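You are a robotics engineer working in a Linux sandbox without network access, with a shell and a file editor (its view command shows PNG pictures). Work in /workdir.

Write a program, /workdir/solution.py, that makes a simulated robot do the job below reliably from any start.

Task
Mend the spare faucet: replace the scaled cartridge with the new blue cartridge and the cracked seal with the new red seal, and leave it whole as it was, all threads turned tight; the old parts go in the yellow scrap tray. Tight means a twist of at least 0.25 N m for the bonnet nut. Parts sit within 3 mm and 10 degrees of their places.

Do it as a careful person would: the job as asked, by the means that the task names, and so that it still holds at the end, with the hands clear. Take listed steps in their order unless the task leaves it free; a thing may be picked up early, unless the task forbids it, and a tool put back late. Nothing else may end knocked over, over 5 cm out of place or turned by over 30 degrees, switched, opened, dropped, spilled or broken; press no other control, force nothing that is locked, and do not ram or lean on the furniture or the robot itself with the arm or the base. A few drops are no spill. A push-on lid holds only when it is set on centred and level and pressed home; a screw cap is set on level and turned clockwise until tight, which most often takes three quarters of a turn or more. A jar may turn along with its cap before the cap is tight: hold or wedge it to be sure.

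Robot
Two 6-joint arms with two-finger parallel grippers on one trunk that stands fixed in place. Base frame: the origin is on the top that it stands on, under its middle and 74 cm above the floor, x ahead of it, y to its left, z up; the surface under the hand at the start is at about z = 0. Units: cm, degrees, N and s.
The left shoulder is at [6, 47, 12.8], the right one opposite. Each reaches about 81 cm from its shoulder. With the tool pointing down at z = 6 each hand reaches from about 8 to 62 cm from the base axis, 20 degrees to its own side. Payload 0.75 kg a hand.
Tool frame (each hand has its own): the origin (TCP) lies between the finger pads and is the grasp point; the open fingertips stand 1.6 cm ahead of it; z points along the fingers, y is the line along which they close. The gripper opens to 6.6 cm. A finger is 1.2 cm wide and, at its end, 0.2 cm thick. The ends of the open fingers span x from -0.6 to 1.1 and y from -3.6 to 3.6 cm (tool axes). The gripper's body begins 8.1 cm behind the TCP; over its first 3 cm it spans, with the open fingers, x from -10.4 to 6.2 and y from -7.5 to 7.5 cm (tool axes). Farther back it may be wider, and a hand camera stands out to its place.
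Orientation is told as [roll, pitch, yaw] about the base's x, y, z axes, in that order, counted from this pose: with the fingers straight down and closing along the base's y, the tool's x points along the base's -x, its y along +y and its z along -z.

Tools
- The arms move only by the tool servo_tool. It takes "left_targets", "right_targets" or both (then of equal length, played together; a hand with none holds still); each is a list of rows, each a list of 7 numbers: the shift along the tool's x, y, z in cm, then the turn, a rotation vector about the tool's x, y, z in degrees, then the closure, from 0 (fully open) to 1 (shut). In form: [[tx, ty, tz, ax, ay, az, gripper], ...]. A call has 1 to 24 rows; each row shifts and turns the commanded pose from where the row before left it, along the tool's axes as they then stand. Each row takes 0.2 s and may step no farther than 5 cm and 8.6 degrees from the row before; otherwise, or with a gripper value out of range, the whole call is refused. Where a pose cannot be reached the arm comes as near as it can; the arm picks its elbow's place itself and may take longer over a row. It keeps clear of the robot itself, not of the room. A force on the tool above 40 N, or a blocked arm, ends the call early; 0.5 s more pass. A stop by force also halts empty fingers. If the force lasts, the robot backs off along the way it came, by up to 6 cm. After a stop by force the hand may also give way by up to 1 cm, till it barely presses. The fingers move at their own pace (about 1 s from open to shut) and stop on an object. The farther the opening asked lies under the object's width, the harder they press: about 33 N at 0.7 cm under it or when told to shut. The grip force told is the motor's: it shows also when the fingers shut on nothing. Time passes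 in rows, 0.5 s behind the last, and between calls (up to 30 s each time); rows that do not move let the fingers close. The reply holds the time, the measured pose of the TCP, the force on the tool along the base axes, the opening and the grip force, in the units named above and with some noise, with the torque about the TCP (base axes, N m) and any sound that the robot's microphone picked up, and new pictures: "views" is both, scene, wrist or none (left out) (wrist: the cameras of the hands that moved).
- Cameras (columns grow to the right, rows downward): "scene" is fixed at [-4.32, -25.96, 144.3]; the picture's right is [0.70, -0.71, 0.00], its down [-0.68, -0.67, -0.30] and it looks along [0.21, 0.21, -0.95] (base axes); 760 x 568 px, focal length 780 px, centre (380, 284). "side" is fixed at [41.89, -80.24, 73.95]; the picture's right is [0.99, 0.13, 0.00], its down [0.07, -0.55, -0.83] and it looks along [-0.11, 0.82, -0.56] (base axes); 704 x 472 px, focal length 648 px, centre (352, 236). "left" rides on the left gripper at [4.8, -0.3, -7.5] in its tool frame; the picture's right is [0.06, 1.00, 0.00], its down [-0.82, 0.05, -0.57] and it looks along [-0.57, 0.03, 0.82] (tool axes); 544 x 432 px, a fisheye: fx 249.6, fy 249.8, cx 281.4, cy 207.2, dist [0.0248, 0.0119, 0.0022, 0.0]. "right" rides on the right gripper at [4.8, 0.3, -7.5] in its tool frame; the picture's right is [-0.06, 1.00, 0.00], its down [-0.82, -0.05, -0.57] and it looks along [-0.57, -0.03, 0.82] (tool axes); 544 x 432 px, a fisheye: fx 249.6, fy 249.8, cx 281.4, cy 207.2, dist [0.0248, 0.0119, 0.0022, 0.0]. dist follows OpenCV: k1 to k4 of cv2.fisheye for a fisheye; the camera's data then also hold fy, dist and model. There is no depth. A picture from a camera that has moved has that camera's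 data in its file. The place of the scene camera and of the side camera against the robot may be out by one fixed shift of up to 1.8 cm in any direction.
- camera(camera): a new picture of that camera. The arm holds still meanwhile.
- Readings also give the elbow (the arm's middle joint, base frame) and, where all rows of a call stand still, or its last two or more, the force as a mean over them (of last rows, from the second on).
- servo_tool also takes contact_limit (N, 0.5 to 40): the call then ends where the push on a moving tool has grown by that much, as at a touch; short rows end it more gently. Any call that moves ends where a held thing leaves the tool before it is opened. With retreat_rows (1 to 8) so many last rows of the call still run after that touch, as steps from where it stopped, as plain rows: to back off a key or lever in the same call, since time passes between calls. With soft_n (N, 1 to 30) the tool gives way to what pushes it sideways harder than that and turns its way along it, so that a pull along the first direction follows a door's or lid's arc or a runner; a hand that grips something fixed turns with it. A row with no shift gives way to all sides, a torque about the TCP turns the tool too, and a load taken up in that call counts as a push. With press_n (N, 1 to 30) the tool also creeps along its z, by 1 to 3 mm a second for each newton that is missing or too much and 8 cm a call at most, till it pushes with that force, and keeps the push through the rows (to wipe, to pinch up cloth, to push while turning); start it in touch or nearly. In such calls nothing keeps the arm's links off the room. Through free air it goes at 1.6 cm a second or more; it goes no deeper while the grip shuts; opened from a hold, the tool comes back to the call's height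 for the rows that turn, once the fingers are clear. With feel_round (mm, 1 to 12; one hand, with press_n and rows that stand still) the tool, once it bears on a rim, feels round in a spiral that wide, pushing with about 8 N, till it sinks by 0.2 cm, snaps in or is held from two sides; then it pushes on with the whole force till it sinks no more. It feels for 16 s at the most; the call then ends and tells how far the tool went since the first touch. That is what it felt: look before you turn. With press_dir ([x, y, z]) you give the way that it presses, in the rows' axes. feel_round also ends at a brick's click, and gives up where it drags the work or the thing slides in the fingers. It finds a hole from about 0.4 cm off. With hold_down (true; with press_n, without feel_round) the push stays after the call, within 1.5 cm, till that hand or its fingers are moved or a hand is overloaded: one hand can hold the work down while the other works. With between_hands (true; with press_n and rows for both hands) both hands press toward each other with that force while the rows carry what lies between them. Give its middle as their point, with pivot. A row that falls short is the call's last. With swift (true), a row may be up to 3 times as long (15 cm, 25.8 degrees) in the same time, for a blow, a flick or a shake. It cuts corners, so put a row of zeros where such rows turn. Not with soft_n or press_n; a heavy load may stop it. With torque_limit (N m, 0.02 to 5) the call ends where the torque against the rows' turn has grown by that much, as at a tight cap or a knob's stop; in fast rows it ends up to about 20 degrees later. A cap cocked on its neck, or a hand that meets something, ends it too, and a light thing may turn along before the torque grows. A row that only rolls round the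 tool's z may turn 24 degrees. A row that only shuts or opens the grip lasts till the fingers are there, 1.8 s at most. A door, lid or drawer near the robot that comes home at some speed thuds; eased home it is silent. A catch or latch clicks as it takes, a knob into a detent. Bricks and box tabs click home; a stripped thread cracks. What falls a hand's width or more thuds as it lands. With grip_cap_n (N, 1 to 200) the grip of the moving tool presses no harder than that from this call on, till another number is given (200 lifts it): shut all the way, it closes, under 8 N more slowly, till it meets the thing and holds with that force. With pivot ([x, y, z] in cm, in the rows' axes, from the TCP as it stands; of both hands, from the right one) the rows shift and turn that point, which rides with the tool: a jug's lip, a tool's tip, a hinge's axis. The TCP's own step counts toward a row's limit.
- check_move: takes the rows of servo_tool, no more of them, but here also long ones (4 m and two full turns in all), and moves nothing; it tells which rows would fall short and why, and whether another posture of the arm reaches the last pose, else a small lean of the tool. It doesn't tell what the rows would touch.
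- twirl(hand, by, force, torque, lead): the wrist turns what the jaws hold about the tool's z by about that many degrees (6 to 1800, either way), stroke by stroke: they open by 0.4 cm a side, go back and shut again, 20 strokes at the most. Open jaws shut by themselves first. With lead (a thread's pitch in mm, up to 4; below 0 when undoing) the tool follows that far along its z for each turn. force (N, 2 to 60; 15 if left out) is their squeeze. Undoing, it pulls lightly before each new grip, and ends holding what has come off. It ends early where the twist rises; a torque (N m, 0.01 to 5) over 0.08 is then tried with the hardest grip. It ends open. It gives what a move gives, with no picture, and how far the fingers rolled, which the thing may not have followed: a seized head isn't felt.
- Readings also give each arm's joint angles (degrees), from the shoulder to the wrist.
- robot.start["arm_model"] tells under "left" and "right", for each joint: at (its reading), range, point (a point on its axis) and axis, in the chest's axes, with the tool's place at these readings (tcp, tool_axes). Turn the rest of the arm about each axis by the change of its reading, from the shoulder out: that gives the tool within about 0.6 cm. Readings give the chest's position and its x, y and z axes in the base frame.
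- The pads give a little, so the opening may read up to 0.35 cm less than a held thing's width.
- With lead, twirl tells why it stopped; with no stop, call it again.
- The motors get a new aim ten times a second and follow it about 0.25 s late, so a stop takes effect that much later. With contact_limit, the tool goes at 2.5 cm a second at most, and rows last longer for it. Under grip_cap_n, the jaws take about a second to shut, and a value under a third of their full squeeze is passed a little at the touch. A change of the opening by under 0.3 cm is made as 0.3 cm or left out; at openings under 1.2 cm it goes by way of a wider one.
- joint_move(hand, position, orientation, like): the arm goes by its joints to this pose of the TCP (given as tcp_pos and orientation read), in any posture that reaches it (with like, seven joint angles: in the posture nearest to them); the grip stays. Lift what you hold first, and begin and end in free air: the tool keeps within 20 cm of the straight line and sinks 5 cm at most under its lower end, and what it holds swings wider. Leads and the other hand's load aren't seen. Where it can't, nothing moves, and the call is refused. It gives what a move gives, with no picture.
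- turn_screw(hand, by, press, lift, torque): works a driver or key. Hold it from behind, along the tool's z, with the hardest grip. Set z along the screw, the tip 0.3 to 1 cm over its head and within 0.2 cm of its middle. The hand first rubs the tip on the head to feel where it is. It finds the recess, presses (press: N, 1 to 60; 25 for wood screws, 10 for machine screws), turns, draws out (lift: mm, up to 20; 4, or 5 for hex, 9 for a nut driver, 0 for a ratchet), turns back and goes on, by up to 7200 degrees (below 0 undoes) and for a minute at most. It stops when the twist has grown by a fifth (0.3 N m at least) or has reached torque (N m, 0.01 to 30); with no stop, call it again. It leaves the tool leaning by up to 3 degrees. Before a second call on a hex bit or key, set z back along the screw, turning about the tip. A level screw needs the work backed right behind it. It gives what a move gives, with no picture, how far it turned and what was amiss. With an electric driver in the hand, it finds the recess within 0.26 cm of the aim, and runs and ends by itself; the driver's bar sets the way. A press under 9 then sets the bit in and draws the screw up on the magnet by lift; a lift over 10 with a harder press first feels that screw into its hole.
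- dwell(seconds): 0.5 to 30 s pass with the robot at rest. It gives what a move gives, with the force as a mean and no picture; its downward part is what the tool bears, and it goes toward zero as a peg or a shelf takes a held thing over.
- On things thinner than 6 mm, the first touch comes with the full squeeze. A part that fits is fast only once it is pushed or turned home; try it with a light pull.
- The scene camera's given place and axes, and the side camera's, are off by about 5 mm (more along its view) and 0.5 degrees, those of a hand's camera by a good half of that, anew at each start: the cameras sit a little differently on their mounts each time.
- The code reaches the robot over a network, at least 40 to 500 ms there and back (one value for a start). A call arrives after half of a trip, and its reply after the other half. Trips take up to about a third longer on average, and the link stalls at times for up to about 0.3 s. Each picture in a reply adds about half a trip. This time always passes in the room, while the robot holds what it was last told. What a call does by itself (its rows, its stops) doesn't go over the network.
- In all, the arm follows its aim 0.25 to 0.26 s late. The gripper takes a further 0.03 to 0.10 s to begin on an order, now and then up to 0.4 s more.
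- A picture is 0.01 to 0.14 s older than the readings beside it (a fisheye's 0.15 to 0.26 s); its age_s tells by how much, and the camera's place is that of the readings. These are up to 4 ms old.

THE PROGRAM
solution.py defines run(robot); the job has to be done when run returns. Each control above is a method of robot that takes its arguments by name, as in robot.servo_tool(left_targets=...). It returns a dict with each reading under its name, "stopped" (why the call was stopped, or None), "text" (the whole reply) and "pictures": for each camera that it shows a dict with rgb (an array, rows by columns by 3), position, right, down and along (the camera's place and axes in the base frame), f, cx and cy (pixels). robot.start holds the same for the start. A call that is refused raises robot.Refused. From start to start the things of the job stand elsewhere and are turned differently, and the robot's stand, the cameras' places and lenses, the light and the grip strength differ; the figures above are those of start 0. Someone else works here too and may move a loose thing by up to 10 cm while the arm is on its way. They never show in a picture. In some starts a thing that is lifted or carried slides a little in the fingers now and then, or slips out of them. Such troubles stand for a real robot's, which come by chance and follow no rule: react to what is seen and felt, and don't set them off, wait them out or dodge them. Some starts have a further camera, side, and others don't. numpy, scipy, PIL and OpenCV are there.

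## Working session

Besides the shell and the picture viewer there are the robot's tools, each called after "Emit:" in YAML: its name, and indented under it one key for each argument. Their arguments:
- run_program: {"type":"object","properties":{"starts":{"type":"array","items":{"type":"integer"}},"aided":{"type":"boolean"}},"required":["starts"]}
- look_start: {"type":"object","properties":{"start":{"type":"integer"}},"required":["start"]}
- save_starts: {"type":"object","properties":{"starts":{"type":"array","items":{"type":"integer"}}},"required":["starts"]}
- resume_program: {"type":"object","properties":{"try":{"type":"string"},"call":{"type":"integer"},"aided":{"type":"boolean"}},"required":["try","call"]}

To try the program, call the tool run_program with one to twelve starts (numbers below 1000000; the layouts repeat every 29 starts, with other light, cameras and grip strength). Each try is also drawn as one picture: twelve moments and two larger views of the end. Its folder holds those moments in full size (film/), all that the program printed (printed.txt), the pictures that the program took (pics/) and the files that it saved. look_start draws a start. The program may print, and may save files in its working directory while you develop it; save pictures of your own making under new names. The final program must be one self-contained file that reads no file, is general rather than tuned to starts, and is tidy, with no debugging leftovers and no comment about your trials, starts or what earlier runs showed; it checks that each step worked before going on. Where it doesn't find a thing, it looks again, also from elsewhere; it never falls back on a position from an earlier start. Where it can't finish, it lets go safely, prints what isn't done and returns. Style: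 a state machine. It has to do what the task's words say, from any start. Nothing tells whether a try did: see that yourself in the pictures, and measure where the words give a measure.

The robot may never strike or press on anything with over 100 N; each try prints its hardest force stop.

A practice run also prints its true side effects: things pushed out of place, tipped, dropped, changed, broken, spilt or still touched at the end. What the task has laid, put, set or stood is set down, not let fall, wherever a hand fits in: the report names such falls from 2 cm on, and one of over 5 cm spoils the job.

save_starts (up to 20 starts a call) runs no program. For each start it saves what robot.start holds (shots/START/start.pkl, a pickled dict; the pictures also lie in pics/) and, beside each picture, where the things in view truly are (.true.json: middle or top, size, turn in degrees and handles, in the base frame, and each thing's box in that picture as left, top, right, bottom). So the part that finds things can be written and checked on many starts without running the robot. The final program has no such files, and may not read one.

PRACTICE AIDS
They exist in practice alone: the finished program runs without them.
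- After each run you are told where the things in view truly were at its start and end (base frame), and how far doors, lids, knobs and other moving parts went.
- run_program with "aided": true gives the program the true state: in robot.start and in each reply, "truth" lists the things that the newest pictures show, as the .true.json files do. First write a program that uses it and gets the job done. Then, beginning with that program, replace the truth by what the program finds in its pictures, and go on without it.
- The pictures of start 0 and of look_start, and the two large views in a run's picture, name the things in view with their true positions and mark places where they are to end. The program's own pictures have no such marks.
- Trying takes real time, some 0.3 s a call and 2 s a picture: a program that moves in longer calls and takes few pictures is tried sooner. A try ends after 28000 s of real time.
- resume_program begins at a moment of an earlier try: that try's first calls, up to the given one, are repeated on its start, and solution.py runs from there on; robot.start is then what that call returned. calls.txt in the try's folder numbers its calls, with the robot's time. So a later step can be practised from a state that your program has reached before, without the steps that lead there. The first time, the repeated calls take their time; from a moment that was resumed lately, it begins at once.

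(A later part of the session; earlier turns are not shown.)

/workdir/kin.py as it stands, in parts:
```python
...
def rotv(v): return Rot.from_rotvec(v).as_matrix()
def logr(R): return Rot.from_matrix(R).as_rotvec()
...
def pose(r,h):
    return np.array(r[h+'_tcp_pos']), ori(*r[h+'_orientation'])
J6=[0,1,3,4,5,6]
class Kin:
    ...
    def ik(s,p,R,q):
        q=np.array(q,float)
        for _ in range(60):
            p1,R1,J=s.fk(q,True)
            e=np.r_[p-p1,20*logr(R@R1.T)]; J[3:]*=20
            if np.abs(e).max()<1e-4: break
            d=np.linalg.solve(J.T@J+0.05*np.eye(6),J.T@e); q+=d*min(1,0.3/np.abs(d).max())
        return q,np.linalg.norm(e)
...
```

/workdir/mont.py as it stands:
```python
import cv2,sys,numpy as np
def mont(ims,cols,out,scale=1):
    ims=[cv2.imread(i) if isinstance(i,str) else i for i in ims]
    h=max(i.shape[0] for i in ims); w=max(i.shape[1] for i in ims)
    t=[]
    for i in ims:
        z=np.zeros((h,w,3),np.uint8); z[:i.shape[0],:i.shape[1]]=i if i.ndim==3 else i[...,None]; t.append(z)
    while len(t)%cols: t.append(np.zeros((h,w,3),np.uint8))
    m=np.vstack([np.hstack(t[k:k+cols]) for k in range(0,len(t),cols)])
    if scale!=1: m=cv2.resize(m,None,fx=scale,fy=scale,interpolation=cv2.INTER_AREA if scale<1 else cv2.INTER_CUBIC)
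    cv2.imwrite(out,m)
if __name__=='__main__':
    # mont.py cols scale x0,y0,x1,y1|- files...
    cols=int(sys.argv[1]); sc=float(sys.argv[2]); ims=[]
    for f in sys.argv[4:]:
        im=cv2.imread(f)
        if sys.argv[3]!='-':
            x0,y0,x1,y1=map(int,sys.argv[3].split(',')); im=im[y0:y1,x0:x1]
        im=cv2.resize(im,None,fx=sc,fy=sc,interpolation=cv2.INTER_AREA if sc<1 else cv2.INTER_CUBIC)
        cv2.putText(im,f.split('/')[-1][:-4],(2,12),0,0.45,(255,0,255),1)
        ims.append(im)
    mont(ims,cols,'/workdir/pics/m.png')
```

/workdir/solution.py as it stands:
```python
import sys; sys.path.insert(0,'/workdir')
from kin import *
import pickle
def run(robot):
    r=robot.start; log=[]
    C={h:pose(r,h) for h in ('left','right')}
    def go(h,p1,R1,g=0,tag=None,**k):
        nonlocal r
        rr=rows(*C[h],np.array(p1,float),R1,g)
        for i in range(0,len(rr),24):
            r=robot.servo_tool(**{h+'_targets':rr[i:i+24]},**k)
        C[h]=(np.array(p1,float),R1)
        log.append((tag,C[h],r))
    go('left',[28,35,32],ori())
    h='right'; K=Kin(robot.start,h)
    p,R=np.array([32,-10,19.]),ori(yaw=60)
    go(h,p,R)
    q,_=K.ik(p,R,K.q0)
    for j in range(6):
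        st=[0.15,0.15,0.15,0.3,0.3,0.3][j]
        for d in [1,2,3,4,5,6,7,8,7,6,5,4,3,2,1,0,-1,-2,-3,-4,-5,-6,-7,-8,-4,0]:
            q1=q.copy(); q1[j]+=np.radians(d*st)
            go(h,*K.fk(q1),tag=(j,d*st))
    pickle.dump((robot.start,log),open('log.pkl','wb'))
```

```bash
cd /workdir; python3 -c "
from kin import *
import pickle,glob
np.set_printoptions(precision=2,suppress=True,linewidth=200)
st,log=pickle.load(open(sorted(glob.glob('runs/*/log.pkl'))[-1],'rb'))
K=Kin(st,'right')
qc0=None
rowsd={}
for tag,C,r in log[1:]:
    qr=np.radians(np.array(r['right_joint angles'])[J6])
    qc,_=K.ik(*C,qr); qm,_=K.ik(*pose(r,'right'),qr)
    if qc0 is None: qc0=qc; print(np.degrees(qc),np.degrees(qm),np.degrees(qr))
    if tag: rowsd.setdefault(tag[0],[]).append((tag[1],*np.degrees(qm-qc0),*r['right_wrist_force']))
for j,a in rowsd.items():
    a=np.array(a); print('joint',j); print(' cmd',a[:,0]); print(' got',a[:,1+j]); print(' others end',a[-1,1:7],'ptp',np.ptp(a[:,1:7],axis=0),'F',a[7,7:],a[23,7:])
"
```

```text
[54.89 18.64 72.03 -0.   89.38 -5.15] [54.85 18.33 71.8   0.03 89.63 -5.  ] [54.9 18.3 71.8  0.  89.6 -5. ]
joint 0
 cmd [ 0.15  0.3   0.45  0.6   0.75  0.9   1.05  1.2   1.05  0.9   0.75  0.6   0.45  0.3   0.15  0.   -0.15 -0.3  -0.45 -0.6  -0.75 -0.9  -1.05 -1.2  -0.6   0.  ]
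 got [-0.05 -0.03  0.19  0.36  0.56  0.7   0.96  0.98  1.02  1.02  0.96  0.59  0.59  0.51  0.35  0.18 -0.04 -0.1  -0.32 -0.53 -0.6  -0.82 -0.98 -1.17 -0.79 -0.18]
 others end [-0.18 -0.2   0.25  0.02 -0.24 -0.08] ptp [2.19 0.14 0.66 0.02 0.64 0.42] F [3.6 5.3 4.2] [-2.5 -4.1 -1. ]
joint 1
 cmd [ 0.15  0.3   0.45  0.6   0.75  0.9   1.05  1.2   1.05  0.9   0.75  0.6   0.45  0.3   0.15  0.   -0.15 -0.3  -0.45 -0.6  -0.75 -0.9  -1.05 -1.2  -0.6   0.  ]
 got [-0.2  -0.24 -0.16  0.24  0.27  0.25  0.38  0.8   0.91  0.91  0.84  0.81  0.87  0.82  0.83  0.82  0.77  0.71  0.71  0.7   0.1  -0.01 -0.01 -0.1  -0.24 -0.19]
 others end [-0.07 -0.19  0.34  0.31 -0.23  0.03] ptp [0.13 1.16 0.33 0.31 0.48 0.13] F [-4.6 -6.5 -2.4] [ 6.4  9.6 -0.6]
joint 2
 cmd [ 0.15  0.3   0.45  0.6   0.75  0.9   1.05  1.2   1.05  0.9   0.75  0.6   0.45  0.3   0.15  0.   -0.15 -0.3  -0.45 -0.6  -0.75 -0.9  -1.05 -1.2  -0.6   0.  ]
 got [ 0.54  0.59  0.57  0.59  0.58  0.6   0.84  0.83  0.89  0.88  0.76  0.53  0.47  0.38  0.36  0.41  0.35 -0.14 -0.21 -0.25 -0.16 -0.51 -0.59 -0.38 -0.45  0.32]
 others end [-0.1  -0.16  0.32  0.23 -0.44  0.  ] ptp [0.08 0.16 1.49 0.18 0.77 0.08] F [2.  2.4 4. ] [-1.1 -1.4 -0.2]
joint 3
 cmd [ 0.3  0.6  0.9  1.2  1.5  1.8  2.1  2.4  2.1  1.8  1.5  1.2  0.9  0.6  0.3  0.  -0.3 -0.6 -0.9 -1.2 -1.5 -1.8 -2.1 -2.4 -1.2  0. ]
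 got [ 0.21  0.5   1.09  1.09  1.69  1.69  2.2   2.3   2.3   2.1   2.    1.81  1.3   1.01  0.59  0.38  0.18 -0.12 -0.53 -0.82 -1.02 -1.32 -1.52 -1.83 -1.32 -0.11]
 others end [-0.14 -0.09  0.26 -0.11 -0.07 -0.04] ptp [0.12 0.13 0.3  4.13 0.38 0.22] F [-4.  -5.2 -3.6] [-0.7 -1.3 -0.2]
joint 4
 cmd [ 0.3  0.6  0.9  1.2  1.5  1.8  2.1  2.4  2.1  1.8  1.5  1.2  0.9  0.6  0.3  0.  -0.3 -0.6 -0.9 -1.2 -1.5 -1.8 -2.1 -2.4 -1.2  0. ]
 got [-0.06  0.92  0.97  0.95  1.19  1.51  2.    2.15  2.13  2.08  2.03  1.25  1.22  0.62  0.6   0.17  0.17 -0.36 -1.01 -1.   -1.61 -1.77 -2.23 -2.23 -1.19 -0.16]
 others end [-0.1  -0.08  0.06  0.22 -0.16 -0.11] ptp [0.08 0.1  0.21 0.33 4.38 0.12] F [1.9 2.7 1.5] [-2.1 -2.  -1.2]
joint 5
 cmd [ 0.3  0.6  0.9  1.2  1.5  1.8  2.1  2.4  2.1  1.8  1.5  1.2  0.9  0.6  0.3  0.  -0.3 -0.6 -0.9 -1.2 -1.5 -1.8 -2.1 -2.4 -1.2  0. ]
 got [-0.12  0.08  0.17  0.97  0.97  1.38  1.5   1.99  1.99  2.    1.6   1.5   1.5   0.7   0.71  0.36  0.07 -0.19 -0.7  -0.9  -1.07 -1.08 -1.98 -2.38 -1.58 -0.28]
 others end [-0.08 -0.2   0.5   0.22 -0.47 -0.28] ptp [0.06 0.13 0.35 0.3  0.72 4.37] F [2.2 4.  1.3] [1.6 3.3 2.3]
```

```bash
cd /workdir; ls -la --time-style=full-iso runs/* | cut -c30-; ls -la --time-style=full-iso runs/003_start1/pics | cut -c30- | tail -22; uptime; ps aux | head -20
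```

```text
096 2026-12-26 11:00:21.855738391 +0000 .
096 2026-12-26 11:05:48.411752165 +0000 ..
259 1970-01-01 00:00:00.000000000 +0000 calls.txt
096 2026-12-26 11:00:21.839738390 +0000 film
161 1970-01-01 00:00:00.000000000 +0000 film.png
096 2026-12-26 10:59:30.852776270 +0000 pics
729 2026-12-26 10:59:30.883736241 +0000 printed.txt
406 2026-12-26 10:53:36.603640371 +0000 solution.py



096 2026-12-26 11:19:44.927787448 +0000 .
096 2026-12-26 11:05:48.411752165 +0000 ..
393 1970-01-01 00:00:00.000000000 +0000 calls.txt
096 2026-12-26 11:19:44.867787445 +0000 film
900 1970-01-01 00:00:00.000000000 +0000 film.png
561 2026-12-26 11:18:35.671714248 +0000 log.pkl
096 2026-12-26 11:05:49.009486928 +0000 pics
  0 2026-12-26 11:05:48.971728421 +0000 printed.txt
879 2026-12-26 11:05:48.419915807 +0000 solution.py
68 1970-01-01 00:00:00.000000000 +0000 005_right.json
08 1970-01-01 00:00:00.000000000 +0000 005_right.png
90 1970-01-01 00:00:00.000000000 +0000 005_scene.json
38 1970-01-01 00:00:00.000000000 +0000 005_scene.png
65 1970-01-01 00:00:00.000000000 +0000 056_right.json
32 1970-01-01 00:00:00.000000000 +0000 056_right.png
66 1970-01-01 00:00:00.000000000 +0000 057_right.json
25 1970-01-01 00:00:00.000000000 +0000 057_right.png
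68 1970-01-01 00:00:00.000000000 +0000 058_right.json
16 1970-01-01 00:00:00.000000000 +0000 058_right.png
66 1970-01-01 00:00:00.000000000 +0000 060_right.json
24 1970-01-01 00:00:00.000000000 +0000 060_right.png
67 1970-01-01 00:00:00.000000000 +0000 062_right.json
26 1970-01-01 00:00:00.000000000 +0000 062_right.png
69 1970-01-01 00:00:00.000000000 +0000 063_right.json
42 1970-01-01 00:00:00.000000000 +0000 063_right.png
66 1970-01-01 00:00:00.000000000 +0000 067_right.json
41 1970-01-01 00:00:00.000000000 +0000 067_right.png
68 1970-01-01 00:00:00.000000000 +0000 068_right.json
61 1970-01-01 00:00:00.000000000 +0000 068_right.png
67 1970-01-01 00:00:00.000000000 +0000 069_right.json
71 1970-01-01 00:00:00.000000000 +0000 069_right.png
 11:20:17 up 49 min,  0 users,  load average: 0.00, 0.00, 0.00
USER       PID %CPU %MEM    VSZ   RSS TTY      STAT START   TIME COMMAND
root         1  0.2  0.3  64652 12748 ?        S<Ll 10:30   0:07 /process_api --firecracker-init --addr 0.0.0.0:2024 --max-ws-buffer-size 32768 --block-local-connections --log-vsock-port 5002 --control-vsock-port 5001 --listen-vsock-port 2024 --tcp-readiness-only --auth-required
root         2  0.0  0.0      0     0 ?        S    10:30   0:00 [kthreadd]
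root         3  0.0  0.0      0     0 ?        S    10:30   0:00 [pool_workqueue_release]
root         4  0.0  0.0      0     0 ?        I<   10:30   0:00 [kworker/R-rcu_gp]
root         5  0.0  0.0      0     0 ?        I<   10:30   0:00 [kworker/R-sync_wq]
root         6  0.0  0.0      0     0 ?        I<   10:30   0:00 [kworker/R-kvfree_rcu_reclaim]
root         7  0.0  0.0      0     0 ?        I<   10:30   0:00 [kworker/R-slub_flushwq]
root         8  0.0  0.0      0     0 ?        I<   10:30   0:00 [kworker/R-netns]
root        10  0.0  0.0      0     0 ?        I<   10:30   0:00 [kworker/0:0H-kblockd]
root        13  0.0  0.0      0     0 ?        I<   10:30   0:00 [kworker/R-mm_percpu_wq]
root        14  0.0  0.0      0     0 ?        S    10:30   0:00 [ksoftirqd/0]
root        15  0.0  0.0      0     0 ?        I    10:30   0:00 [rcu_preempt]
root        16  0.0  0.0      0     0 ?        S    10:30   0:00 [rcu_exp_par_gp_kthread_worker/0]
root        17  0.0  0.0      0     0 ?        S    10:30   0:00 [rcu_exp_gp_kthread_worker]
root        18  0.0  0.0      0     0 ?        S    10:30   0:00 [migration/0]
root        19  0.0  0.0      0     0 ?        I<   10:30   0:00 [kworker/R-vmap_drain]
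root        20  0.0  0.0      0     0 ?        I<   10:30   0:00 [kworker/R-vmap_drain_helpers]
root        21  0.0  0.0      0     0 ?        S    10:30   0:00 [cpuhp/0]
root        22  0.0  0.0      0     0 ?        S    10:30   0:00 [cpuhp/1]
```

```bash
cd /workdir
cat > vis.py <<'EOF'
import numpy as np, cv2
from kin import rotv, logr
class Cam:
    def __init__(s,pic):
        s.p=np.array(pic['position'],float)
        u,_,v=np.linalg.svd(np.array([pic['right'],pic['down'],pic['along']],float).T); s.R=u@v
        s.f=np.array([pic['f'],pic.get('fy',pic['f'])]); s.c=np.array([pic['cx'],pic['cy']])-0.5
        s.k=np.array(pic['dist']) if pic.get('dist') is not None else None
        s.rgb=pic['rgb']; s.h,s.w=s.rgb.shape[:2]
    def px(s,X):
        if s.k is None: return X[...,:2]/np.maximum(X[...,2:],1e-3)*s.f+s.c
        r=np.hypot(X[...,0],X[...,1])+1e-9; t=np.arctan2(r,X[...,2]); t2=t*t
        d=t*(1+t2*(s.k[0]+t2*(s.k[1]+t2*(s.k[2]+t2*s.k[3]))))
        return X[...,:2]*(d/r)[...,None]*s.f+s.c
    def proj(s,X,p=None,R=None):
        return s.px((np.asarray(X,float)-(s.p if p is None else p))@(s.R if R is None else R))
    def dirs(s,uv):
        m=(np.asarray(uv,float)-s.c)/s.f
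        if s.k is None:
            d=np.concatenate([m,np.ones_like(m[...,:1])],-1); return d/np.linalg.norm(d,axis=-1,keepdims=True)
        d=np.linalg.norm(m,axis=-1)+1e-9; t=d.copy()
        for _ in range(8):
            t2=t*t; t=d/(1+t2*(s.k[0]+t2*(s.k[1]+t2*(s.k[2]+t2*s.k[3]))))
        return np.concatenate([m*(np.sin(t)/d)[...,None],np.cos(t)[...,None]],-1)
    def onz(s,uv,z):
        d=s.dirs(uv)@s.R.T; return s.p+d*((z-s.p[2])/d[...,2])[...,None]
def sample(img,uv,border=0):
    sh=uv.shape[:-1]; u=uv.reshape(-1,2).astype(np.float32); n=len(u); m=-(-n//1024)*1024
    g=np.zeros((m,2),np.float32); g[:n]=u
    o=cv2.remap(img,g.reshape(-1,1024,2),None,cv2.INTER_LINEAR,borderMode=cv2.BORDER_CONSTANT,borderValue=(border,)*4)
    return o.reshape(m,*img.shape[2:])[:n].reshape(*sh,*img.shape[2:])
EOF
cat > data.py <<'EOF'
import pickle,json,glob,cv2,numpy as np
def start(i): return pickle.load(open(f'/workdir/shots/{i}/start.pkl','rb'))
def truth(i):
    th={}
    for f in glob.glob(f'/workdir/shots/{i}/pics/*.true.json'):
        for t in json.load(open(f))['things']: th[t['name']]=t
    return th
def F(i): return np.array([*truth(i)['faucet dome']['centre'][:2],0.])
def pic(f):
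    d=json.load(open(f[:-4]+'.json')); d['rgb']=cv2.imread(f)[...,::-1].copy(); return d
EOF
python3 -c "
from data import *; from vis import *; from mont import mont
ims=[]
for i,c in [(1,'left'),(8,'left'),(9,'right'),(4,'right')]:
    im=start(i)['pictures'][c]['rgb'].astype(np.float32)
    w=(im[...,0]-im[...,2])/(im[...,0]+im[...,2]+20)
    ims.append(np.clip(w*400+40,0,255).astype(np.uint8)[:260])
mont(ims,2,'pics/m.png')
# exposure statistics
for i in range(29):
    s=start(i)
    print(i,[(c,int(np.percentile(p['rgb'][20:150,150:400],50)),round(float((p['rgb'][20:150,150:400].min(-1)>250).mean()),2)) for c,p in s['pictures'].items()],end='\n')
"
```

```text
0 [('scene', 166, 0.0), ('right', 160, 0.0), ('left', 157, 0.0), ('side', 176, 0.0)]
1 [('scene', 97, 0.0), ('right', 133, 0.0), ('left', 115, 0.0), ('side', 155, 0.0)]
2 [('scene', 61, 0.0), ('right', 154, 0.0), ('left', 126, 0.0), ('side', 160, 0.0)]
3 [('scene', 142, 0.0), ('right', 165, 0.0), ('left', 128, 0.0), ('side', 138, 0.0)]
4 [('scene', 105, 0.0), ('right', 128, 0.0), ('left', 152, 0.0), ('side', 157, 0.0)]
5 [('scene', 119, 0.0), ('right', 139, 0.0), ('left', 169, 0.0), ('side', 143, 0.0)]
6 [('scene', 177, 0.0), ('right', 140, 0.0), ('left', 143, 0.0), ('side', 183, 0.0)]
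7 [('scene', 178, 0.0), ('right', 172, 0.0), ('left', 172, 0.0), ('side', 152, 0.0)]
8 [('scene', 84, 0.0), ('right', 124, 0.02), ('left', 129, 0.0), ('side', 108, 0.0)]
9 [('scene', 184, 0.0), ('right', 253, 0.37), ('left', 130, 0.0), ('side', 49, 0.0)]
10 [('scene', 99, 0.0), ('right', 129, 0.0), ('left', 137, 0.0), ('side', 137, 0.0)]
11 [('scene', 117, 0.0), ('right', 154, 0.0), ('left', 152, 0.01), ('side', 201, 0.0)]
12 [('scene', 171, 0.0), ('right', 138, 0.0), ('left', 151, 0.0), ('side', 155, 0.0)]
13 [('scene', 134, 0.0), ('right', 154, 0.0), ('left', 160, 0.0), ('side', 49, 0.0)]
14 [('scene', 133, 0.0), ('right', 190, 0.01), ('left', 152, 0.0), ('side', 94, 0.0)]
15 [('scene', 178, 0.0), ('right', 116, 0.0), ('left', 141, 0.0), ('side', 160, 0.0)]
16 [('scene', 106, 0.0), ('right', 121, 0.0), ('left', 123, 0.0), ('side', 149, 0.01)]
17 [('scene', 166, 0.0), ('right', 138, 0.0), ('left', 109, 0.0), ('side', 131, 0.0)]
18 [('scene', 176, 0.0), ('right', 186, 0.16), ('left', 172, 0.01), ('side', 105, 0.0)]
19 [('scene', 93, 0.0), ('right', 183, 0.06), ('left', 167, 0.0), ('side', 84, 0.0)]
20 [('scene', 162, 0.0), ('right', 126, 0.0), ('left', 124, 0.0), ('side', 133, 0.0)]
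21 [('scene', 149, 0.0), ('right', 147, 0.0), ('left', 172, 0.0), ('side', 167, 0.0)]
22 [('scene', 79, 0.0), ('right', 160, 0.01), ('left', 106, 0.0), ('side', 126, 0.0)]
23 [('scene', 186, 0.0), ('right', 158, 0.0), ('left', 180, 0.0), ('side', 127, 0.0)]
24 [('scene', 88, 0.0), ('right', 115, 0.0), ('left', 101, 0.0), ('side', 153, 0.0)]
25 [('scene', 96, 0.0), ('right', 156, 0.0), ('left', 152, 0.0), ('side', 185, 0.0)]
26 [('scene', 146, 0.0), ('right', 131, 0.0), ('left', 163, 0.0), ('side', 139, 0.0)]
27 [('scene', 206, 0.0), ('right', 136, 0.01), ('left', 119, 0.0), ('side', 32, 0.0)]
28 [('scene', 171, 0.0), ('right', 145, 0.0), ('left', 137, 0.0), ('side', 185, 0.0)]
```

View /workdir/pics/m.png

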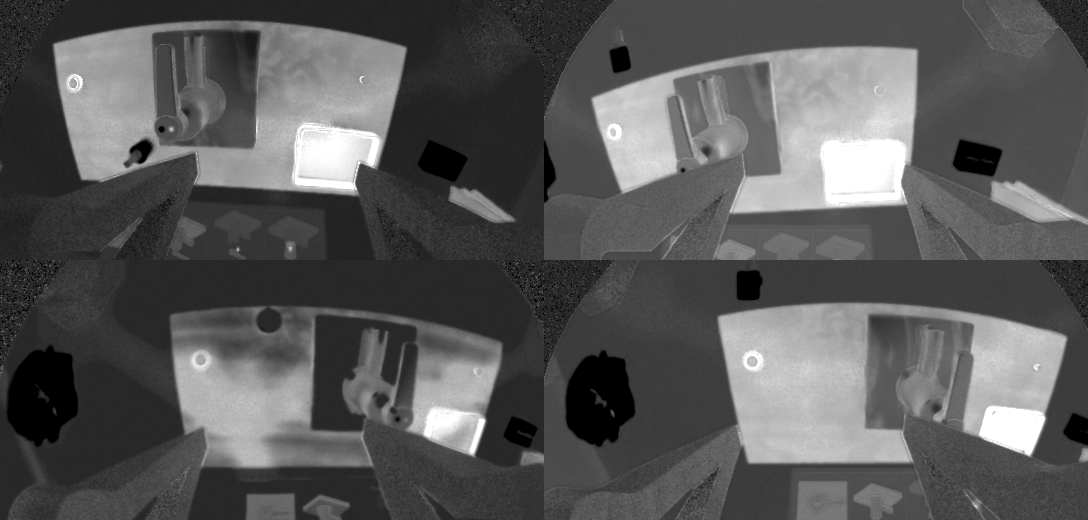

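```bash
cd /workdir; cat > board.py <<'EOF'
import numpy as np, cv2
from vis import *
BOARD=[-11.5,15.5,-29,29,0.9]
PLATE=[-10.0,5.0,-7.5,7.5,3.3]
TRAY=[3,13,14,27,3.4]
def rim(box,step):
    x0,x1,y0,y1,z=box; P=[];N=[]
    for a,b,n in (((x0,y0),(x1,y0),(0,-1)),((x1,y0),(x1,y1),(1,0)),((x1,y1),(x0,y1),(0,1)),((x0,y1),(x0,y0),(-1,0))):
        L=np.hypot(b[0]-a[0],b[1]-a[1]); t=np.linspace(0.5/L,1-0.5/L,int(L/step))[:,None]
        P.append(np.c_[np.array(a)*(1-t)+np.array(b)*t,np.full(len(t),z)]); N.append(np.tile([*n,0.],(len(t),1)))
    return np.vstack(P),np.vstack(N)
def behind_box(P,c,box,z0,m=0.4):
    lo=np.array([box[0]-m,box[2]-m,z0]);hi=np.array([box[1]+m,box[3]+m,box[4]+m*.5])
    d=c-P; d[np.abs(d)<1e-6]=1e-6
    a=(lo-P)/d;b=(hi-P)/d
    t0=np.minimum(a,b).max(1);t1=np.maximum(a,b).min(1)
    return (t0<t1)&(t1>0)
def outline(c,plate=None):
    plate=plate or PLATE
    P,N=rim(BOARD,0.7); P[((c-P)*N).sum(1)>0,2]=0
    ok=~behind_box(P,c,plate,0)&~behind_box(P,c,TRAY,0)
    Q,M=rim(plate,0.35); ok2=((c-Q)*M).sum(1)<-0.3
    g=Q+(Q-c)*((Q[:,2]-0.9)/(c[2]-Q[:,2]))[:,None]
    ok2&=(g[:,0]>BOARD[0]+0.5)
    kind=np.r_[np.zeros(ok.sum()),np.ones(ok2.sum())]
    P=np.vstack([P[ok],Q[ok2]]);N=np.vstack([N[ok],-M[ok2]])
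    ok=~behind_box(P,c,[-2.8,2.8,-2.8,2.8,14],0,0.2)&~behind_box(P,c,[-10,0,-1.3,1.3,9.5],4,0.2)
    return P[ok],N[ok],kind[ok]
def prep(cam):
    im=cam.rgb.astype(np.float32); cam.im=im
    b=cv2.GaussianBlur(im,(0,0),1.0)
    cam.wood=(b[...,0]-b[...,2])/(b[...,0]+b[...,2]+20)
    v=b.max(-1); dark=(v<0.3*np.percentile(v[::4,::4],85))&(cam.wood<0.25)|(v<22)
    cam.free=1-cv2.dilate(dark.astype(np.uint8),np.ones((5,5),np.uint8)).astype(np.float32)
def normals(cam,P,N,p,R):
    u=cam.proj(P,p,R); T=np.cross(N,[0,0,1.]); t=cam.proj(P+0.05*T,p,R)-u
    n=np.c_[t[:,1],-t[:,0]]; n/=np.linalg.norm(n,axis=1)[:,None]+1e-9
    n*=np.sign(((cam.proj(P+0.05*N,p,R)-u)*n).sum(1))[:,None]
    return u,n
def jac(cam,P,n,p,R):
    X=(P-p)@R; u=cam.px(X)
    G=np.stack([((cam.px(X+e*1e-3)-u)*n).sum(1)*1e3 for e in np.eye(3)],1)@R.T
    return np.c_[-G,np.cross(G,P-p)]
def coarse(cam,p,R,span):
    P,N,_=outline(p); P=P[::2];N=N[::2]; u,n=normals(cam,P,N,p,R)
    ok=(u[:,0]>-30)&(u[:,0]<cam.w+30)&(u[:,1]>-30)&(u[:,1]<cam.h+30); P,u,n=P[ok],u[ok],n[ok]
    X=(P-p); G=np.stack([(cam.px((X-1e-3*np.cross(e,X))@R)-u)*1e3 for e in np.eye(3)],-1)
    a=np.radians(np.arange(-span,span+.1,1.5)); W=np.stack(np.meshgrid(a,a,a),-1).reshape(-1,3)
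    U=u[None]+np.einsum('pij,wj->wpi',G,W)
    both=np.dstack([cv2.GaussianBlur(cam.wood,(0,0),1.5),cam.free])
    i=sample(both,U-6*n);o=sample(both,U+6*n)
    s=(np.clip(i[...,0]-o[...,0],-0.15,0.15)*i[...,1]*o[...,1]).sum(1)
    return rotv(W[s.argmax()])@R
def edges(cam,u,n,L):
    s=np.arange(-L-5,L+5.1); U=u[:,None]+s[None,:,None]*n[:,None]
    w=sample(cam.wood,U); fr=sample(cam.free,U)>0.99
    d=(w[:,3:-7]+w[:,2:-8]-w[:,7:-3]-w[:,8:-2])/2*(fr[:,1:-9]&fr[:,5:-5]&fr[:,9:-1])
    k=(np.minimum(d,0.25)+0.2*d-0.02*np.abs(s[5:-5])/L).argmax(1); st=d[np.arange(len(d)),k]; off=s[5:-5][k]
    t=np.arange(-5,5.1,0.5); c=sample(cam.im,u[:,None]+(off[:,None]+t)[...,None]*n[:,None])
    kk=c[:,-3:,0].sum(1)/(c[:,-3:,2].sum(1)+1); m=c[...,0]-kk[:,None]*c[...,2]
    g=np.maximum(m[:,:-2]-m[:,2:],0)*np.exp(-(t[1:-1]/4)**2/2); g=np.maximum(g-0.4*g.max(1,keepdims=True),0)
    return off+(g*t[1:-1]).sum(1)/(g.sum(1)+1e-6),st>0.06
def fit(cam,p,R,sp=1.0,sr=5.0,span=0,plate=None,ranges=(12,6,3)):
    if not hasattr(cam,'wood'): prep(cam)
    p0,R0=p.copy(),R.copy()
    if span: R=coarse(cam,p,R,span)
    Wp=np.r_[[1/sp]*3,[1/np.radians(sr)]*3]**2
    for L in ranges:
        P,N,kind=outline(p,plate); u,n=normals(cam,P,N,p,R)
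        off,ok=edges(cam,u,n,L); P,N,n,kind=P[ok],N[ok],n[ok],kind[ok]; e=u[ok]+off[ok,None]*n
        for sc in (L/2,L/3,L/4,L/5):
            r=((e-cam.proj(P,p,R))*n).sum(1); J=jac(cam,P,n,p,R); w=1/(1+(r/sc)**2)**2/4
            H=J.T@(J*w[:,None])+np.diag(Wp)
            d=np.linalg.solve(H,J.T@(w*r)+Wp*np.r_[p0-p,logr(R0@R.T)])
            p=p+d[:3];R=rotv(d[3:])@R
    r=((e-cam.proj(P,p,R))*n).sum(1)
    return dict(p=p,R=R,e=e,n=n,P=P,N=N,kind=kind,r=r,cov=np.linalg.inv(H),inl=int((np.abs(r)<1).sum()),tot=len(r))
def circle(c,r,n=60):
    a=np.linspace(0,2*np.pi,n); return np.c_[c[0]+r*np.cos(a),c[1]+r*np.sin(a),np.full(n,c[2])]
def draw(cam,f,k=2,extra=()):
    im=cv2.resize(cam.rgb[...,::-1],None,fx=k,fy=k,interpolation=cv2.INTER_CUBIC)
    def dots(U,col):
        for u in U:
            x,y=np.round((u+.5)*k-.5).astype(int)
            if 0<=x<im.shape[1] and 0<=y<im.shape[0]: im[y,x]=col
    if 'e' in f:
        dots(f['e'][np.abs(f['r'])<1],(0,160,0));dots(f['e'][np.abs(f['r'])>=1],(0,0,255))
    for X in extra: dots(cam.proj(X,f['p'],f['R']),(255,0,255))
    return im
EOF
python3 -c "
from data import *; from board import *; from mont import mont
import time
from scipy.optimize import least_squares
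np.set_printoptions(precision=2,suppress=True,linewidth=200)
cams=[]
for i in range(29):
    s=start(i)
    for c in ('left','right'):
        cam=Cam(s['pictures'][c]); cam.p=cam.p-F(i); cam.tag=(i,c)
        if abs(cam.p[1])<25: cams.append(cam)
for f in sorted(glob.glob('runs/003_start1/pics/0[56]*right.png')):
    cam=Cam(pic(f)); cam.p=cam.p-F(1); cam.tag=f[-13:-4]; cams.append(cam)
plate=list(PLATE)
for it in range(3):
    t=time.time()
    fs=[fit(c,c.p,c.R,span=7.5,plate=plate,ranges=(12,6,6,3) if it else (12,6,6)) for c in cams]
    print('time',(time.time()-t)/len(cams))
    def res(x):
        o=[]
        for c,f in zip(cams,fs):
            k=f['kind']==1; P=f['P'][k].copy();N=-f['N'][k]
            P[N[:,0]<0,0]=x[0];P[N[:,0]>0,0]=x[1];P[N[:,1]<0,1]=x[2];P[N[:,1]>0,1]=x[3];P[:,2]=x[4]
            o.append(((f['e'][k]-c.proj(P,f['p'],f['R']))*f['n'][k]).sum(1))
        return np.concatenate(o)
    plate=list(least_squares(res,plate,loss='cauchy',f_scale=0.7).x); print(np.array(plate))
for c,f in zip(cams,fs):
    print(c.tag,f['inl'],f['tot'],'dp',f['p']-c.p,'dr',np.degrees(logr(f['R']@c.R.T)),'rms',np.sqrt(np.mean(f['r'][abs(f['r'])<1]**2)).round(2))
ex=[circle((0,0,17),1.5),circle((0,0,9.9),2.6),rim(plate,0.5)[0]]
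mont([draw(cams[k],fs[k],2,ex)[:700] for k in (-9,-7,-6,-5)],2,'pics/m.png',0.9)
"
```

```text
time 0.030354754130045573
[-9.98  4.9  -7.51  7.5   3.4 ]
time 0.01792748769124349
[-9.95  4.72 -7.48  7.47  3.57]
time 0.018044300874074302
[-9.94  4.62 -7.46  7.44  3.69]
(0, 'left') 195 215 dp [-0.44  0.08  0.39] dr [-1.74  0.07  1.97] rms 0.24
(1, 'left') 238 246 dp [0.03 0.27 0.21] dr [ 0.46 -0.06  2.  ] rms 0.24
(1, 'right') 222 225 dp [ 0.44 -0.93  0.46] dr [-2.15  1.5   5.34] rms 0.24
(2, 'left') 201 217 dp [-1.03 -0.81 -0.21] dr [-0.46 -3.87  1.2 ] rms 0.27
(2, 'right') 206 206 dp [ 0.25 -0.74 -0.02] dr [-0.73  1.79  0.13] rms 0.15
(3, 'left') 197 198 dp [-0.43 -0.36  0.27] dr [-0.7  -2.33 -0.91] rms 0.24
(3, 'right') 185 188 dp [-0.96  0.17  0.63] dr [ 5.22  0.46 -1.24] rms 0.12
(4, 'left') 202 212 dp [-0.28  0.52  0.28] dr [-2.65  0.32 -0.2 ] rms 0.2
(4, 'right') 188 204 dp [-0.11  0.11 -0.58] dr [-1.82 -2.08  1.  ] rms 0.14
(5, 'left') 198 203 dp [-0.25  0.26  0.3 ] dr [0.53 1.25 0.44] rms 0.27
(5, 'right') 202 202 dp [-0.08 -0.04 -0.12] dr [-2.74 -1.85 -1.8 ] rms 0.15
(7, 'left') 202 208 dp [-0.12  0.24  0.48] dr [ 1.62 -0.07  0.72] rms 0.2
(7, 'right') 184 184 dp [ 0.02 -0.46  0.5 ] dr [1.26 1.27 2.3 ] rms 0.12
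(8, 'left') 212 212 dp [0.32 1.37 0.82] dr [ 0.41  3.32 -5.91] rms 0.24
(8, 'right') 223 235 dp [-0.3   0.69 -0.34] dr [-1.67 -3.68 -1.25] rms 0.27
(9, 'left') 223 241 dp [-0.15  0.08 -0.65] dr [-0.63 -1.78 -0.59] rms 0.3
(9, 'right') 176 226 dp [-0.47 -0.99  0.79] dr [1.2  3.02 3.22] rms 0.27
(10, 'left') 208 217 dp [0.38 1.17 0.57] dr [ 0.16  2.67 -5.02] rms 0.2
(10, 'right') 210 227 dp [-0.05 -0.3   0.24] dr [-2.06  0.56  1.48] rms 0.22
(11, 'left') 233 251 dp [-0.22  0.33  0.44] dr [ 3.98 -1.88 -0.21] rms 0.23
(11, 'right') 224 224 dp [ 0.27 -0.79  0.44] dr [0.96 4.15 0.52] rms 0.28
(12, 'left') 246 246 dp [-0.51  0.31  1.09] dr [-1.05  2.46  1.99] rms 0.16
(13, 'left') 195 200 dp [-0.15 -0.24 -0.39] dr [-2.07 -1.19  0.61] rms 0.24
(13, 'right') 190 192 dp [-0.43 -0.14  0.15] dr [-1.24 -0.17  0.7 ] rms 0.14
(14, 'left') 188 202 dp [-0.28  0.3   0.96] dr [-3.93  2.49 -2.42] rms 0.23
(14, 'right') 187 187 dp [ 0.33 -1.15  0.36] dr [0.52 3.33 0.81] rms 0.15
(15, 'left') 191 204 dp [-0.4  -0.18 -0.38] dr [ 1.65 -4.   -1.3 ] rms 0.21
(16, 'left') 230 252 dp [-0.56  0.09 -0.36] dr [ 2.06 -2.1  -4.71] rms 0.3
(16, 'right') 209 215 dp [ 0.17 -0.05 -0.26] dr [-2.71 -1.72 -0.44] rms 0.25
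(17, 'left') 229 236 dp [-0.48 -0.02  0.03] dr [-2.38 -0.75 -0.13] rms 0.27
(17, 'right') 205 227 dp [-0.53 -0.25  0.39] dr [ 1.2   2.09 -2.09] rms 0.25
(18, 'left') 196 203 dp [-0.24 -0.12  0.06] dr [ 1.69 -2.96 -2.44] rms 0.25
(18, 'right') 203 204 dp [-0.18  0.04 -0.11] dr [-1.58 -0.98  1.66] rms 0.24
(19, 'left') 210 230 dp [0.53 1.36 1.07] dr [-0.96  4.67 -4.49] rms 0.19
(19, 'right') 227 227 dp [-0.22 -0.47  0.59] dr [1.59 2.27 1.23] rms 0.15
(20, 'left') 225 248 dp [-0.05  0.18 -0.44] dr [-0.25 -0.07 -0.57] rms 0.21
(20, 'right') 203 221 dp [-0.18  0.    0.1 ] dr [-0.09 -1.1   1.28] rms 0.25
(21, 'right') 194 199 dp [ 0.04  0.34 -0.48] dr [-1.42 -2.06 -2.45] rms 0.15
(22, 'left') 227 234 dp [0.01 0.27 0.7 ] dr [-0.21  0.35  1.59] rms 0.28
(22, 'right') 201 222 dp [-0.21 -0.34  0.15] dr [ 2.13  2.1  -0.77] rms 0.25
(23, 'right') 215 217 dp [-0.22 -0.71  0.5 ] dr [2.83 3.11 0.09] rms 0.24
(24, 'left') 234 246 dp [-0.46  0.23 -0.42] dr [-1.41 -1.43 -0.74] rms 0.25
(24, 'right') 199 221 dp [-0.02  0.2  -0.53] dr [-2.4  -2.15  1.55] rms 0.26
(25, 'left') 208 212 dp [-0.68 -0.05  0.54] dr [ 0.21 -0.33  0.46] rms 0.23
(25, 'right') 190 206 dp [-0.69  0.54  0.03] dr [ 0.34 -1.9  -4.02] rms 0.17
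(26, 'left') 219 222 dp [ 0.03  0.34 -0.07] dr [-1.57  2.16 -0.15] rms 0.17
(26, 'right') 202 223 dp [-0.22  0.46 -0.43] dr [-3.12 -4.39  0.06] rms 0.22
(27, 'left') 224 236 dp [-0.02  0.11  0.08] dr [ 2.09 -0.5  -3.67] rms 0.28
(27, 'right') 195 197 dp [ 0.16  0.08 -0.62] dr [-2.46 -3.08 -1.69] rms 0.27
(28, 'left') 260 271 dp [-0.39 -0.69  0.51] dr [-1.34 -1.37  5.36] rms 0.24
(28, 'right') 204 226 dp [-0.75  0.01  0.26] dr [ 0.39 -2.12  2.57] rms 0.23
056_right 206 214 dp [ 0.76 -1.12  1.23] dr [-2.18  1.62  5.2 ] rms 0.33
057_right 158 177 dp [ 0.52 -0.63  0.39] dr [-2.36  1.11  2.96] rms 0.36
058_right 115 145 dp [ 0.6  -0.44  0.48] dr [-2.45  1.34  3.27] rms 0.3
060_right 81 94 dp [-0.09  0.73  1.51] dr [-1.77  0.19  4.95] rms 0.25
062_right 99 99 dp [0.23 0.06 1.34] dr [-1.37  2.81  5.39] rms 0.11
063_right 87 94 dp [ 1.16 -1.05  1.77] dr [-1.43  2.86  4.42] rms 0.21
067_right 94 94 dp [-1.61 -0.52 -0.78] dr [-2.04 -5.37  4.97] rms 0.19
068_right 66 66 dp [ 0.5  -0.33 -0.83] dr [-1.77  1.23  4.66] rms 0.11
069_right 66 80 dp [-2.39 -0.37 -2.81] dr [-2.21 -6.44  4.68] rms 0.35
```

View /workdir/pics/m.png

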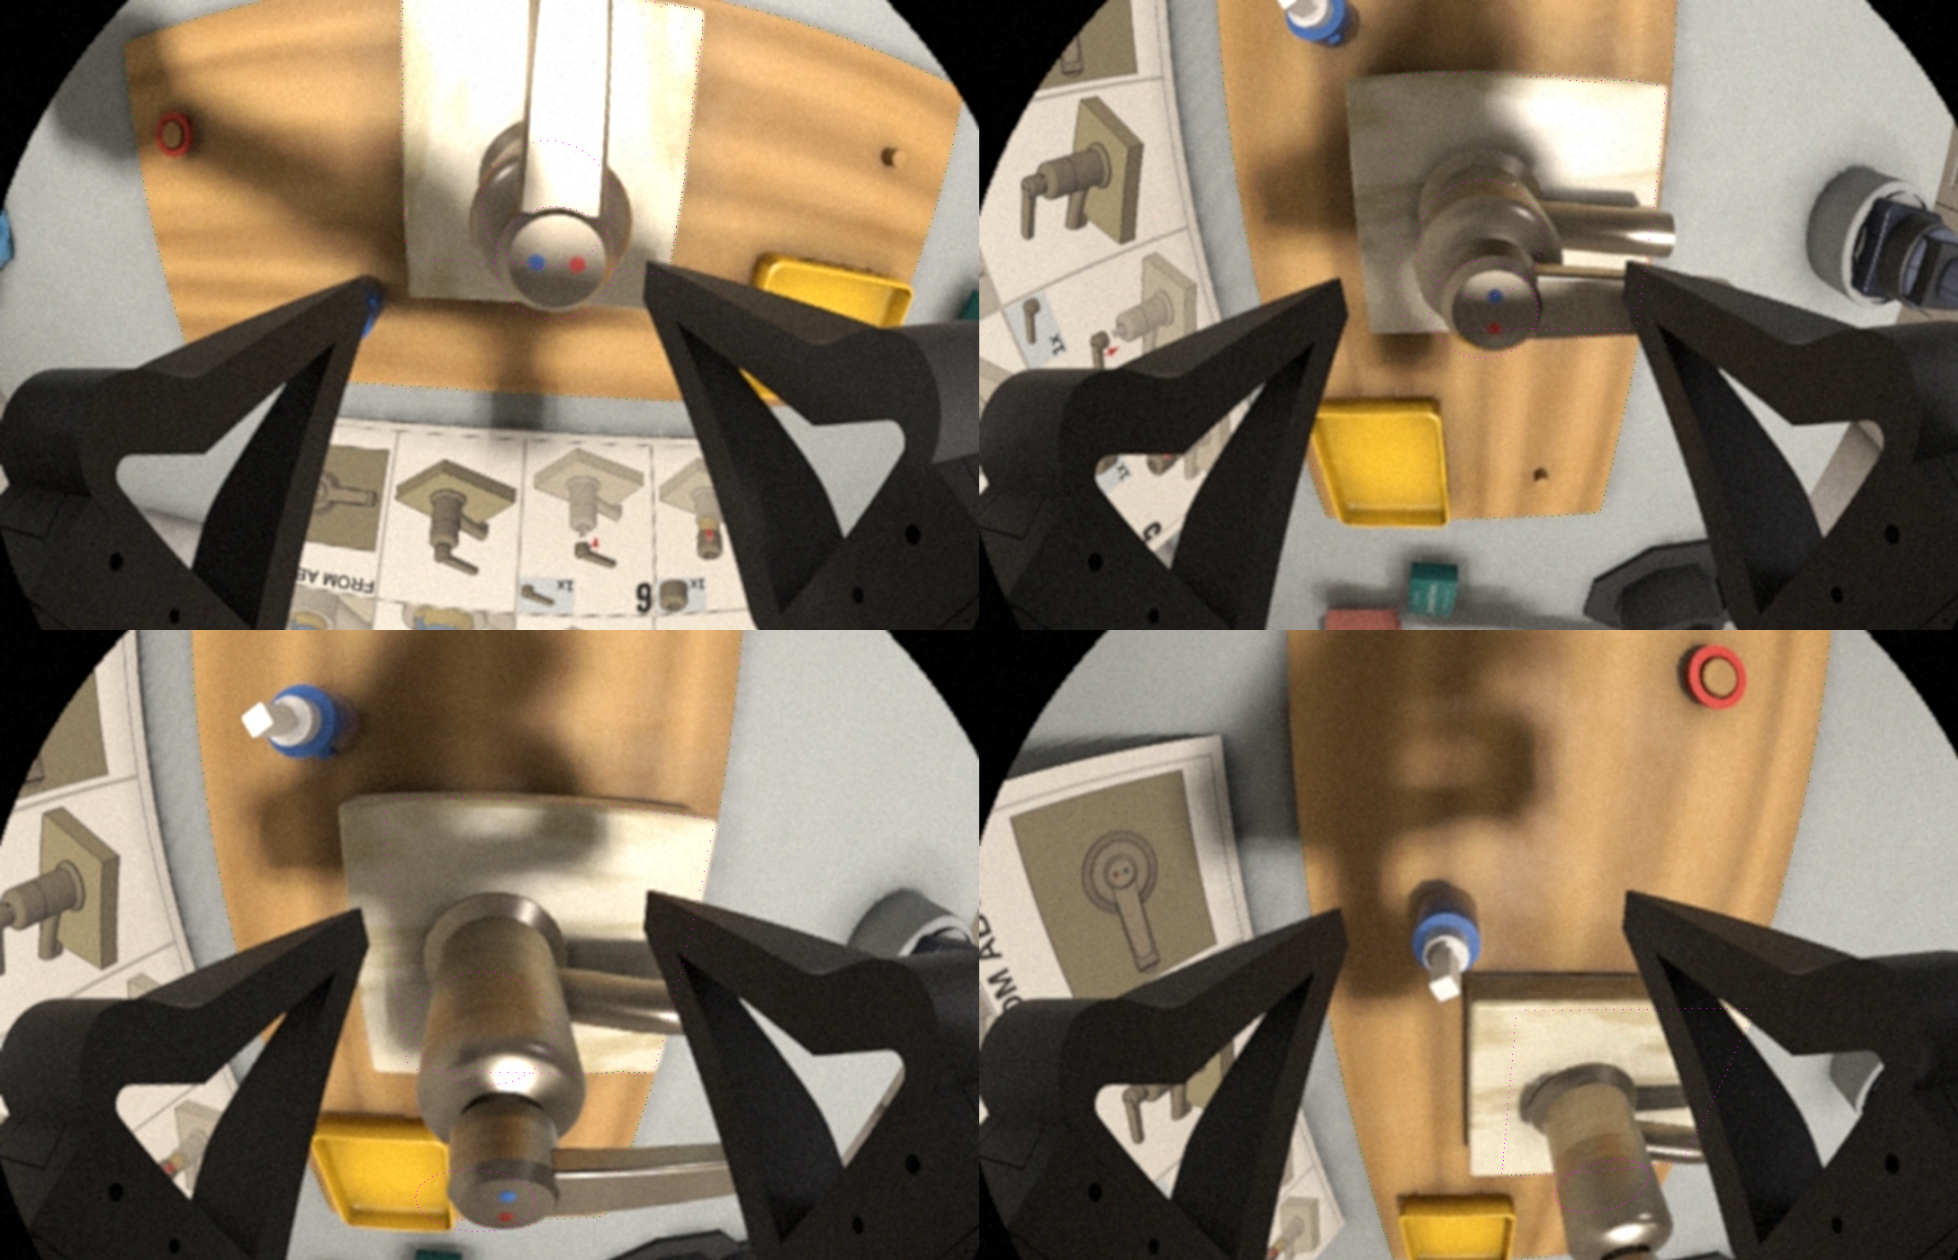

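```bash
cd /workdir; sed -i 's/^PLATE=.*/PLATE=[-10.0,7.0,-7.5,7.5,3.2]/' board.py; cat > t1.py <<'EOF'
from data import *; from board import *; from mont import mont
import time, board
from scipy.optimize import least_squares
np.set_printoptions(precision=2,suppress=True,linewidth=200)
cams=[]
for i in range(29):
    s=start(i)
    for c in ('left','right'):
        cam=Cam(s['pictures'][c]); cam.p=cam.p-F(i); cam.tag=(i,c)
        if abs(cam.p[1])<25: cams.append(cam)
for f in sorted(glob.glob('runs/003_start1/pics/0[56]*right.png')):
    cam=Cam(pic(f)); cam.p=cam.p-F(1); cam.tag=f[-13:-4]; cams.append(cam)
plate=list(PLATE)
for it in range(2):
    fs=[fit(c,c.p,c.R,span=7.5,plate=plate,ranges=(12,6,6,3)) for c in cams]
    H=np.zeros((12,12));g=np.zeros(12)
    for c,f in zip(cams[:-3],fs):
        P,N,k,n=f['P'],f['N'],f['kind'],f['n']; J=jac(c,P,n,f['p'],f['R']); G=-J[:,:3]
        M=np.where(k[:,None]==1,-N,N)
        A=np.c_[G[:,0]*(M[:,0]<0)*k,G[:,0]*(M[:,0]>0)*k,G[:,1]*(M[:,1]<0)*k,G[:,1]*(M[:,1]>0)*k,G[:,2]*k]
        u=c.proj(P,f['p'],f['R'])-c.c; r2=(u**2).sum(1)/250**2
        A=np.c_[A,1-k,k,(u*n).sum(1)/100,(u*n).sum(1)/100*r2,n[:,0],n[:,1],(P[:,2]==0)*G[:,2]]
        w=1/(1+(f['r']/0.6)**2)**2; Ji=np.linalg.inv(J.T@(J*w[:,None])+np.diag([.1]*3+[10]*3))
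        B=A-J@Ji@(J.T@(A*w[:,None])); H+=B.T@(B*w[:,None]); g+=B.T@(w*f['r'])
    d=np.linalg.solve(H+1e-3*np.eye(12),g); print('all',np.array(plate)+d[:5],'bias',d[5:7],'f%',d[7:9],'c',d[9:11],'z0',d[11], 'sd',0.3*np.sqrt(np.diag(np.linalg.inv(H+1e-3*np.eye(12)))))
    d=np.linalg.solve(H[:7,:7],g[:7]); plate=list(np.array(plate)+d[:5]); print(np.array(plate),d[5:])
for c,f in list(zip(cams,fs))[-9:]+list(zip(cams,fs))[2:3]:
    print(c.tag,f['inl'],f['tot'],'dp',f['p']-c.p,'dr',np.degrees(logr(f['R']@c.R.T)),'rms',np.sqrt(np.mean(f['r'][abs(f['r'])<1]**2)).round(2))
ex=[circle((0,0,17),1.5),circle((0,0,9.9),2.6),rim(plate,0.5)[0]]
mont([draw(cams[k],fs[k],2,ex)[:700,200:900] for k in (-9,-7,-6)],3,'pics/m.png',0.9)
EOF
python3 t1.py
```

```text
all [-9.76  6.83 -7.31  7.3   3.5 ] bias [-0.47 -0.89] f% [-0.4  -0.03] c [ 0.8  -0.92] z0 -0.31675313438702 sd [0.02 0.02 0.02 0.02 0.03 0.08 0.14 0.12 0.06 0.25 0.25 0.33]
[-9.78  6.85 -7.34  7.31  3.51] [-0.35 -0.89]
all [-9.57  6.77 -7.22  7.21  3.6 ] bias [-0.54 -1.03] f% [-0.48  0.  ] c [ 0.95 -0.86] z0 -0.24559977022879254 sd [0.03 0.03 0.03 0.03 0.04 0.09 0.24 0.13 0.06 0.25 0.25 0.32]
[-9.6   6.77 -7.24  7.21  3.62] [-0.37 -1.1 ]
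056_right 168 226 dp [ 0.72 -0.87  1.22] dr [-2.43  1.57  5.26] rms 0.32
057_right 146 197 dp [-0.08 -0.62  0.17] dr [-2.36  0.03  2.98] rms 0.36
058_right 165 220 dp [ 0.12 -0.27  0.38] dr [-2.46  0.5   3.31] rms 0.26
060_right 110 122 dp [0.06 0.46 1.53] dr [-1.73  0.47  4.98] rms 0.27
062_right 104 104 dp [ 0.28 -0.25  1.32] dr [-1.26  2.9   5.42] rms 0.16
063_right 94 103 dp [ 1.48 -1.29  1.59] dr [-1.48  3.6   4.4 ] rms 0.21
067_right 115 115 dp [ 0.31 -0.46  1.06] dr [-1.85  0.27  4.88] rms 0.19
068_right 105 106 dp [ 0.24 -0.3  -0.97] dr [-1.91  0.54  4.67] rms 0.13
069_right 94 102 dp [ 0.19 -0.4  -0.28] dr [-1.69  0.64  4.67] rms 0.13
(1, 'right') 219 243 dp [ 0.24 -1.2   0.33] dr [-1.91  1.2   5.33] rms 0.33
```

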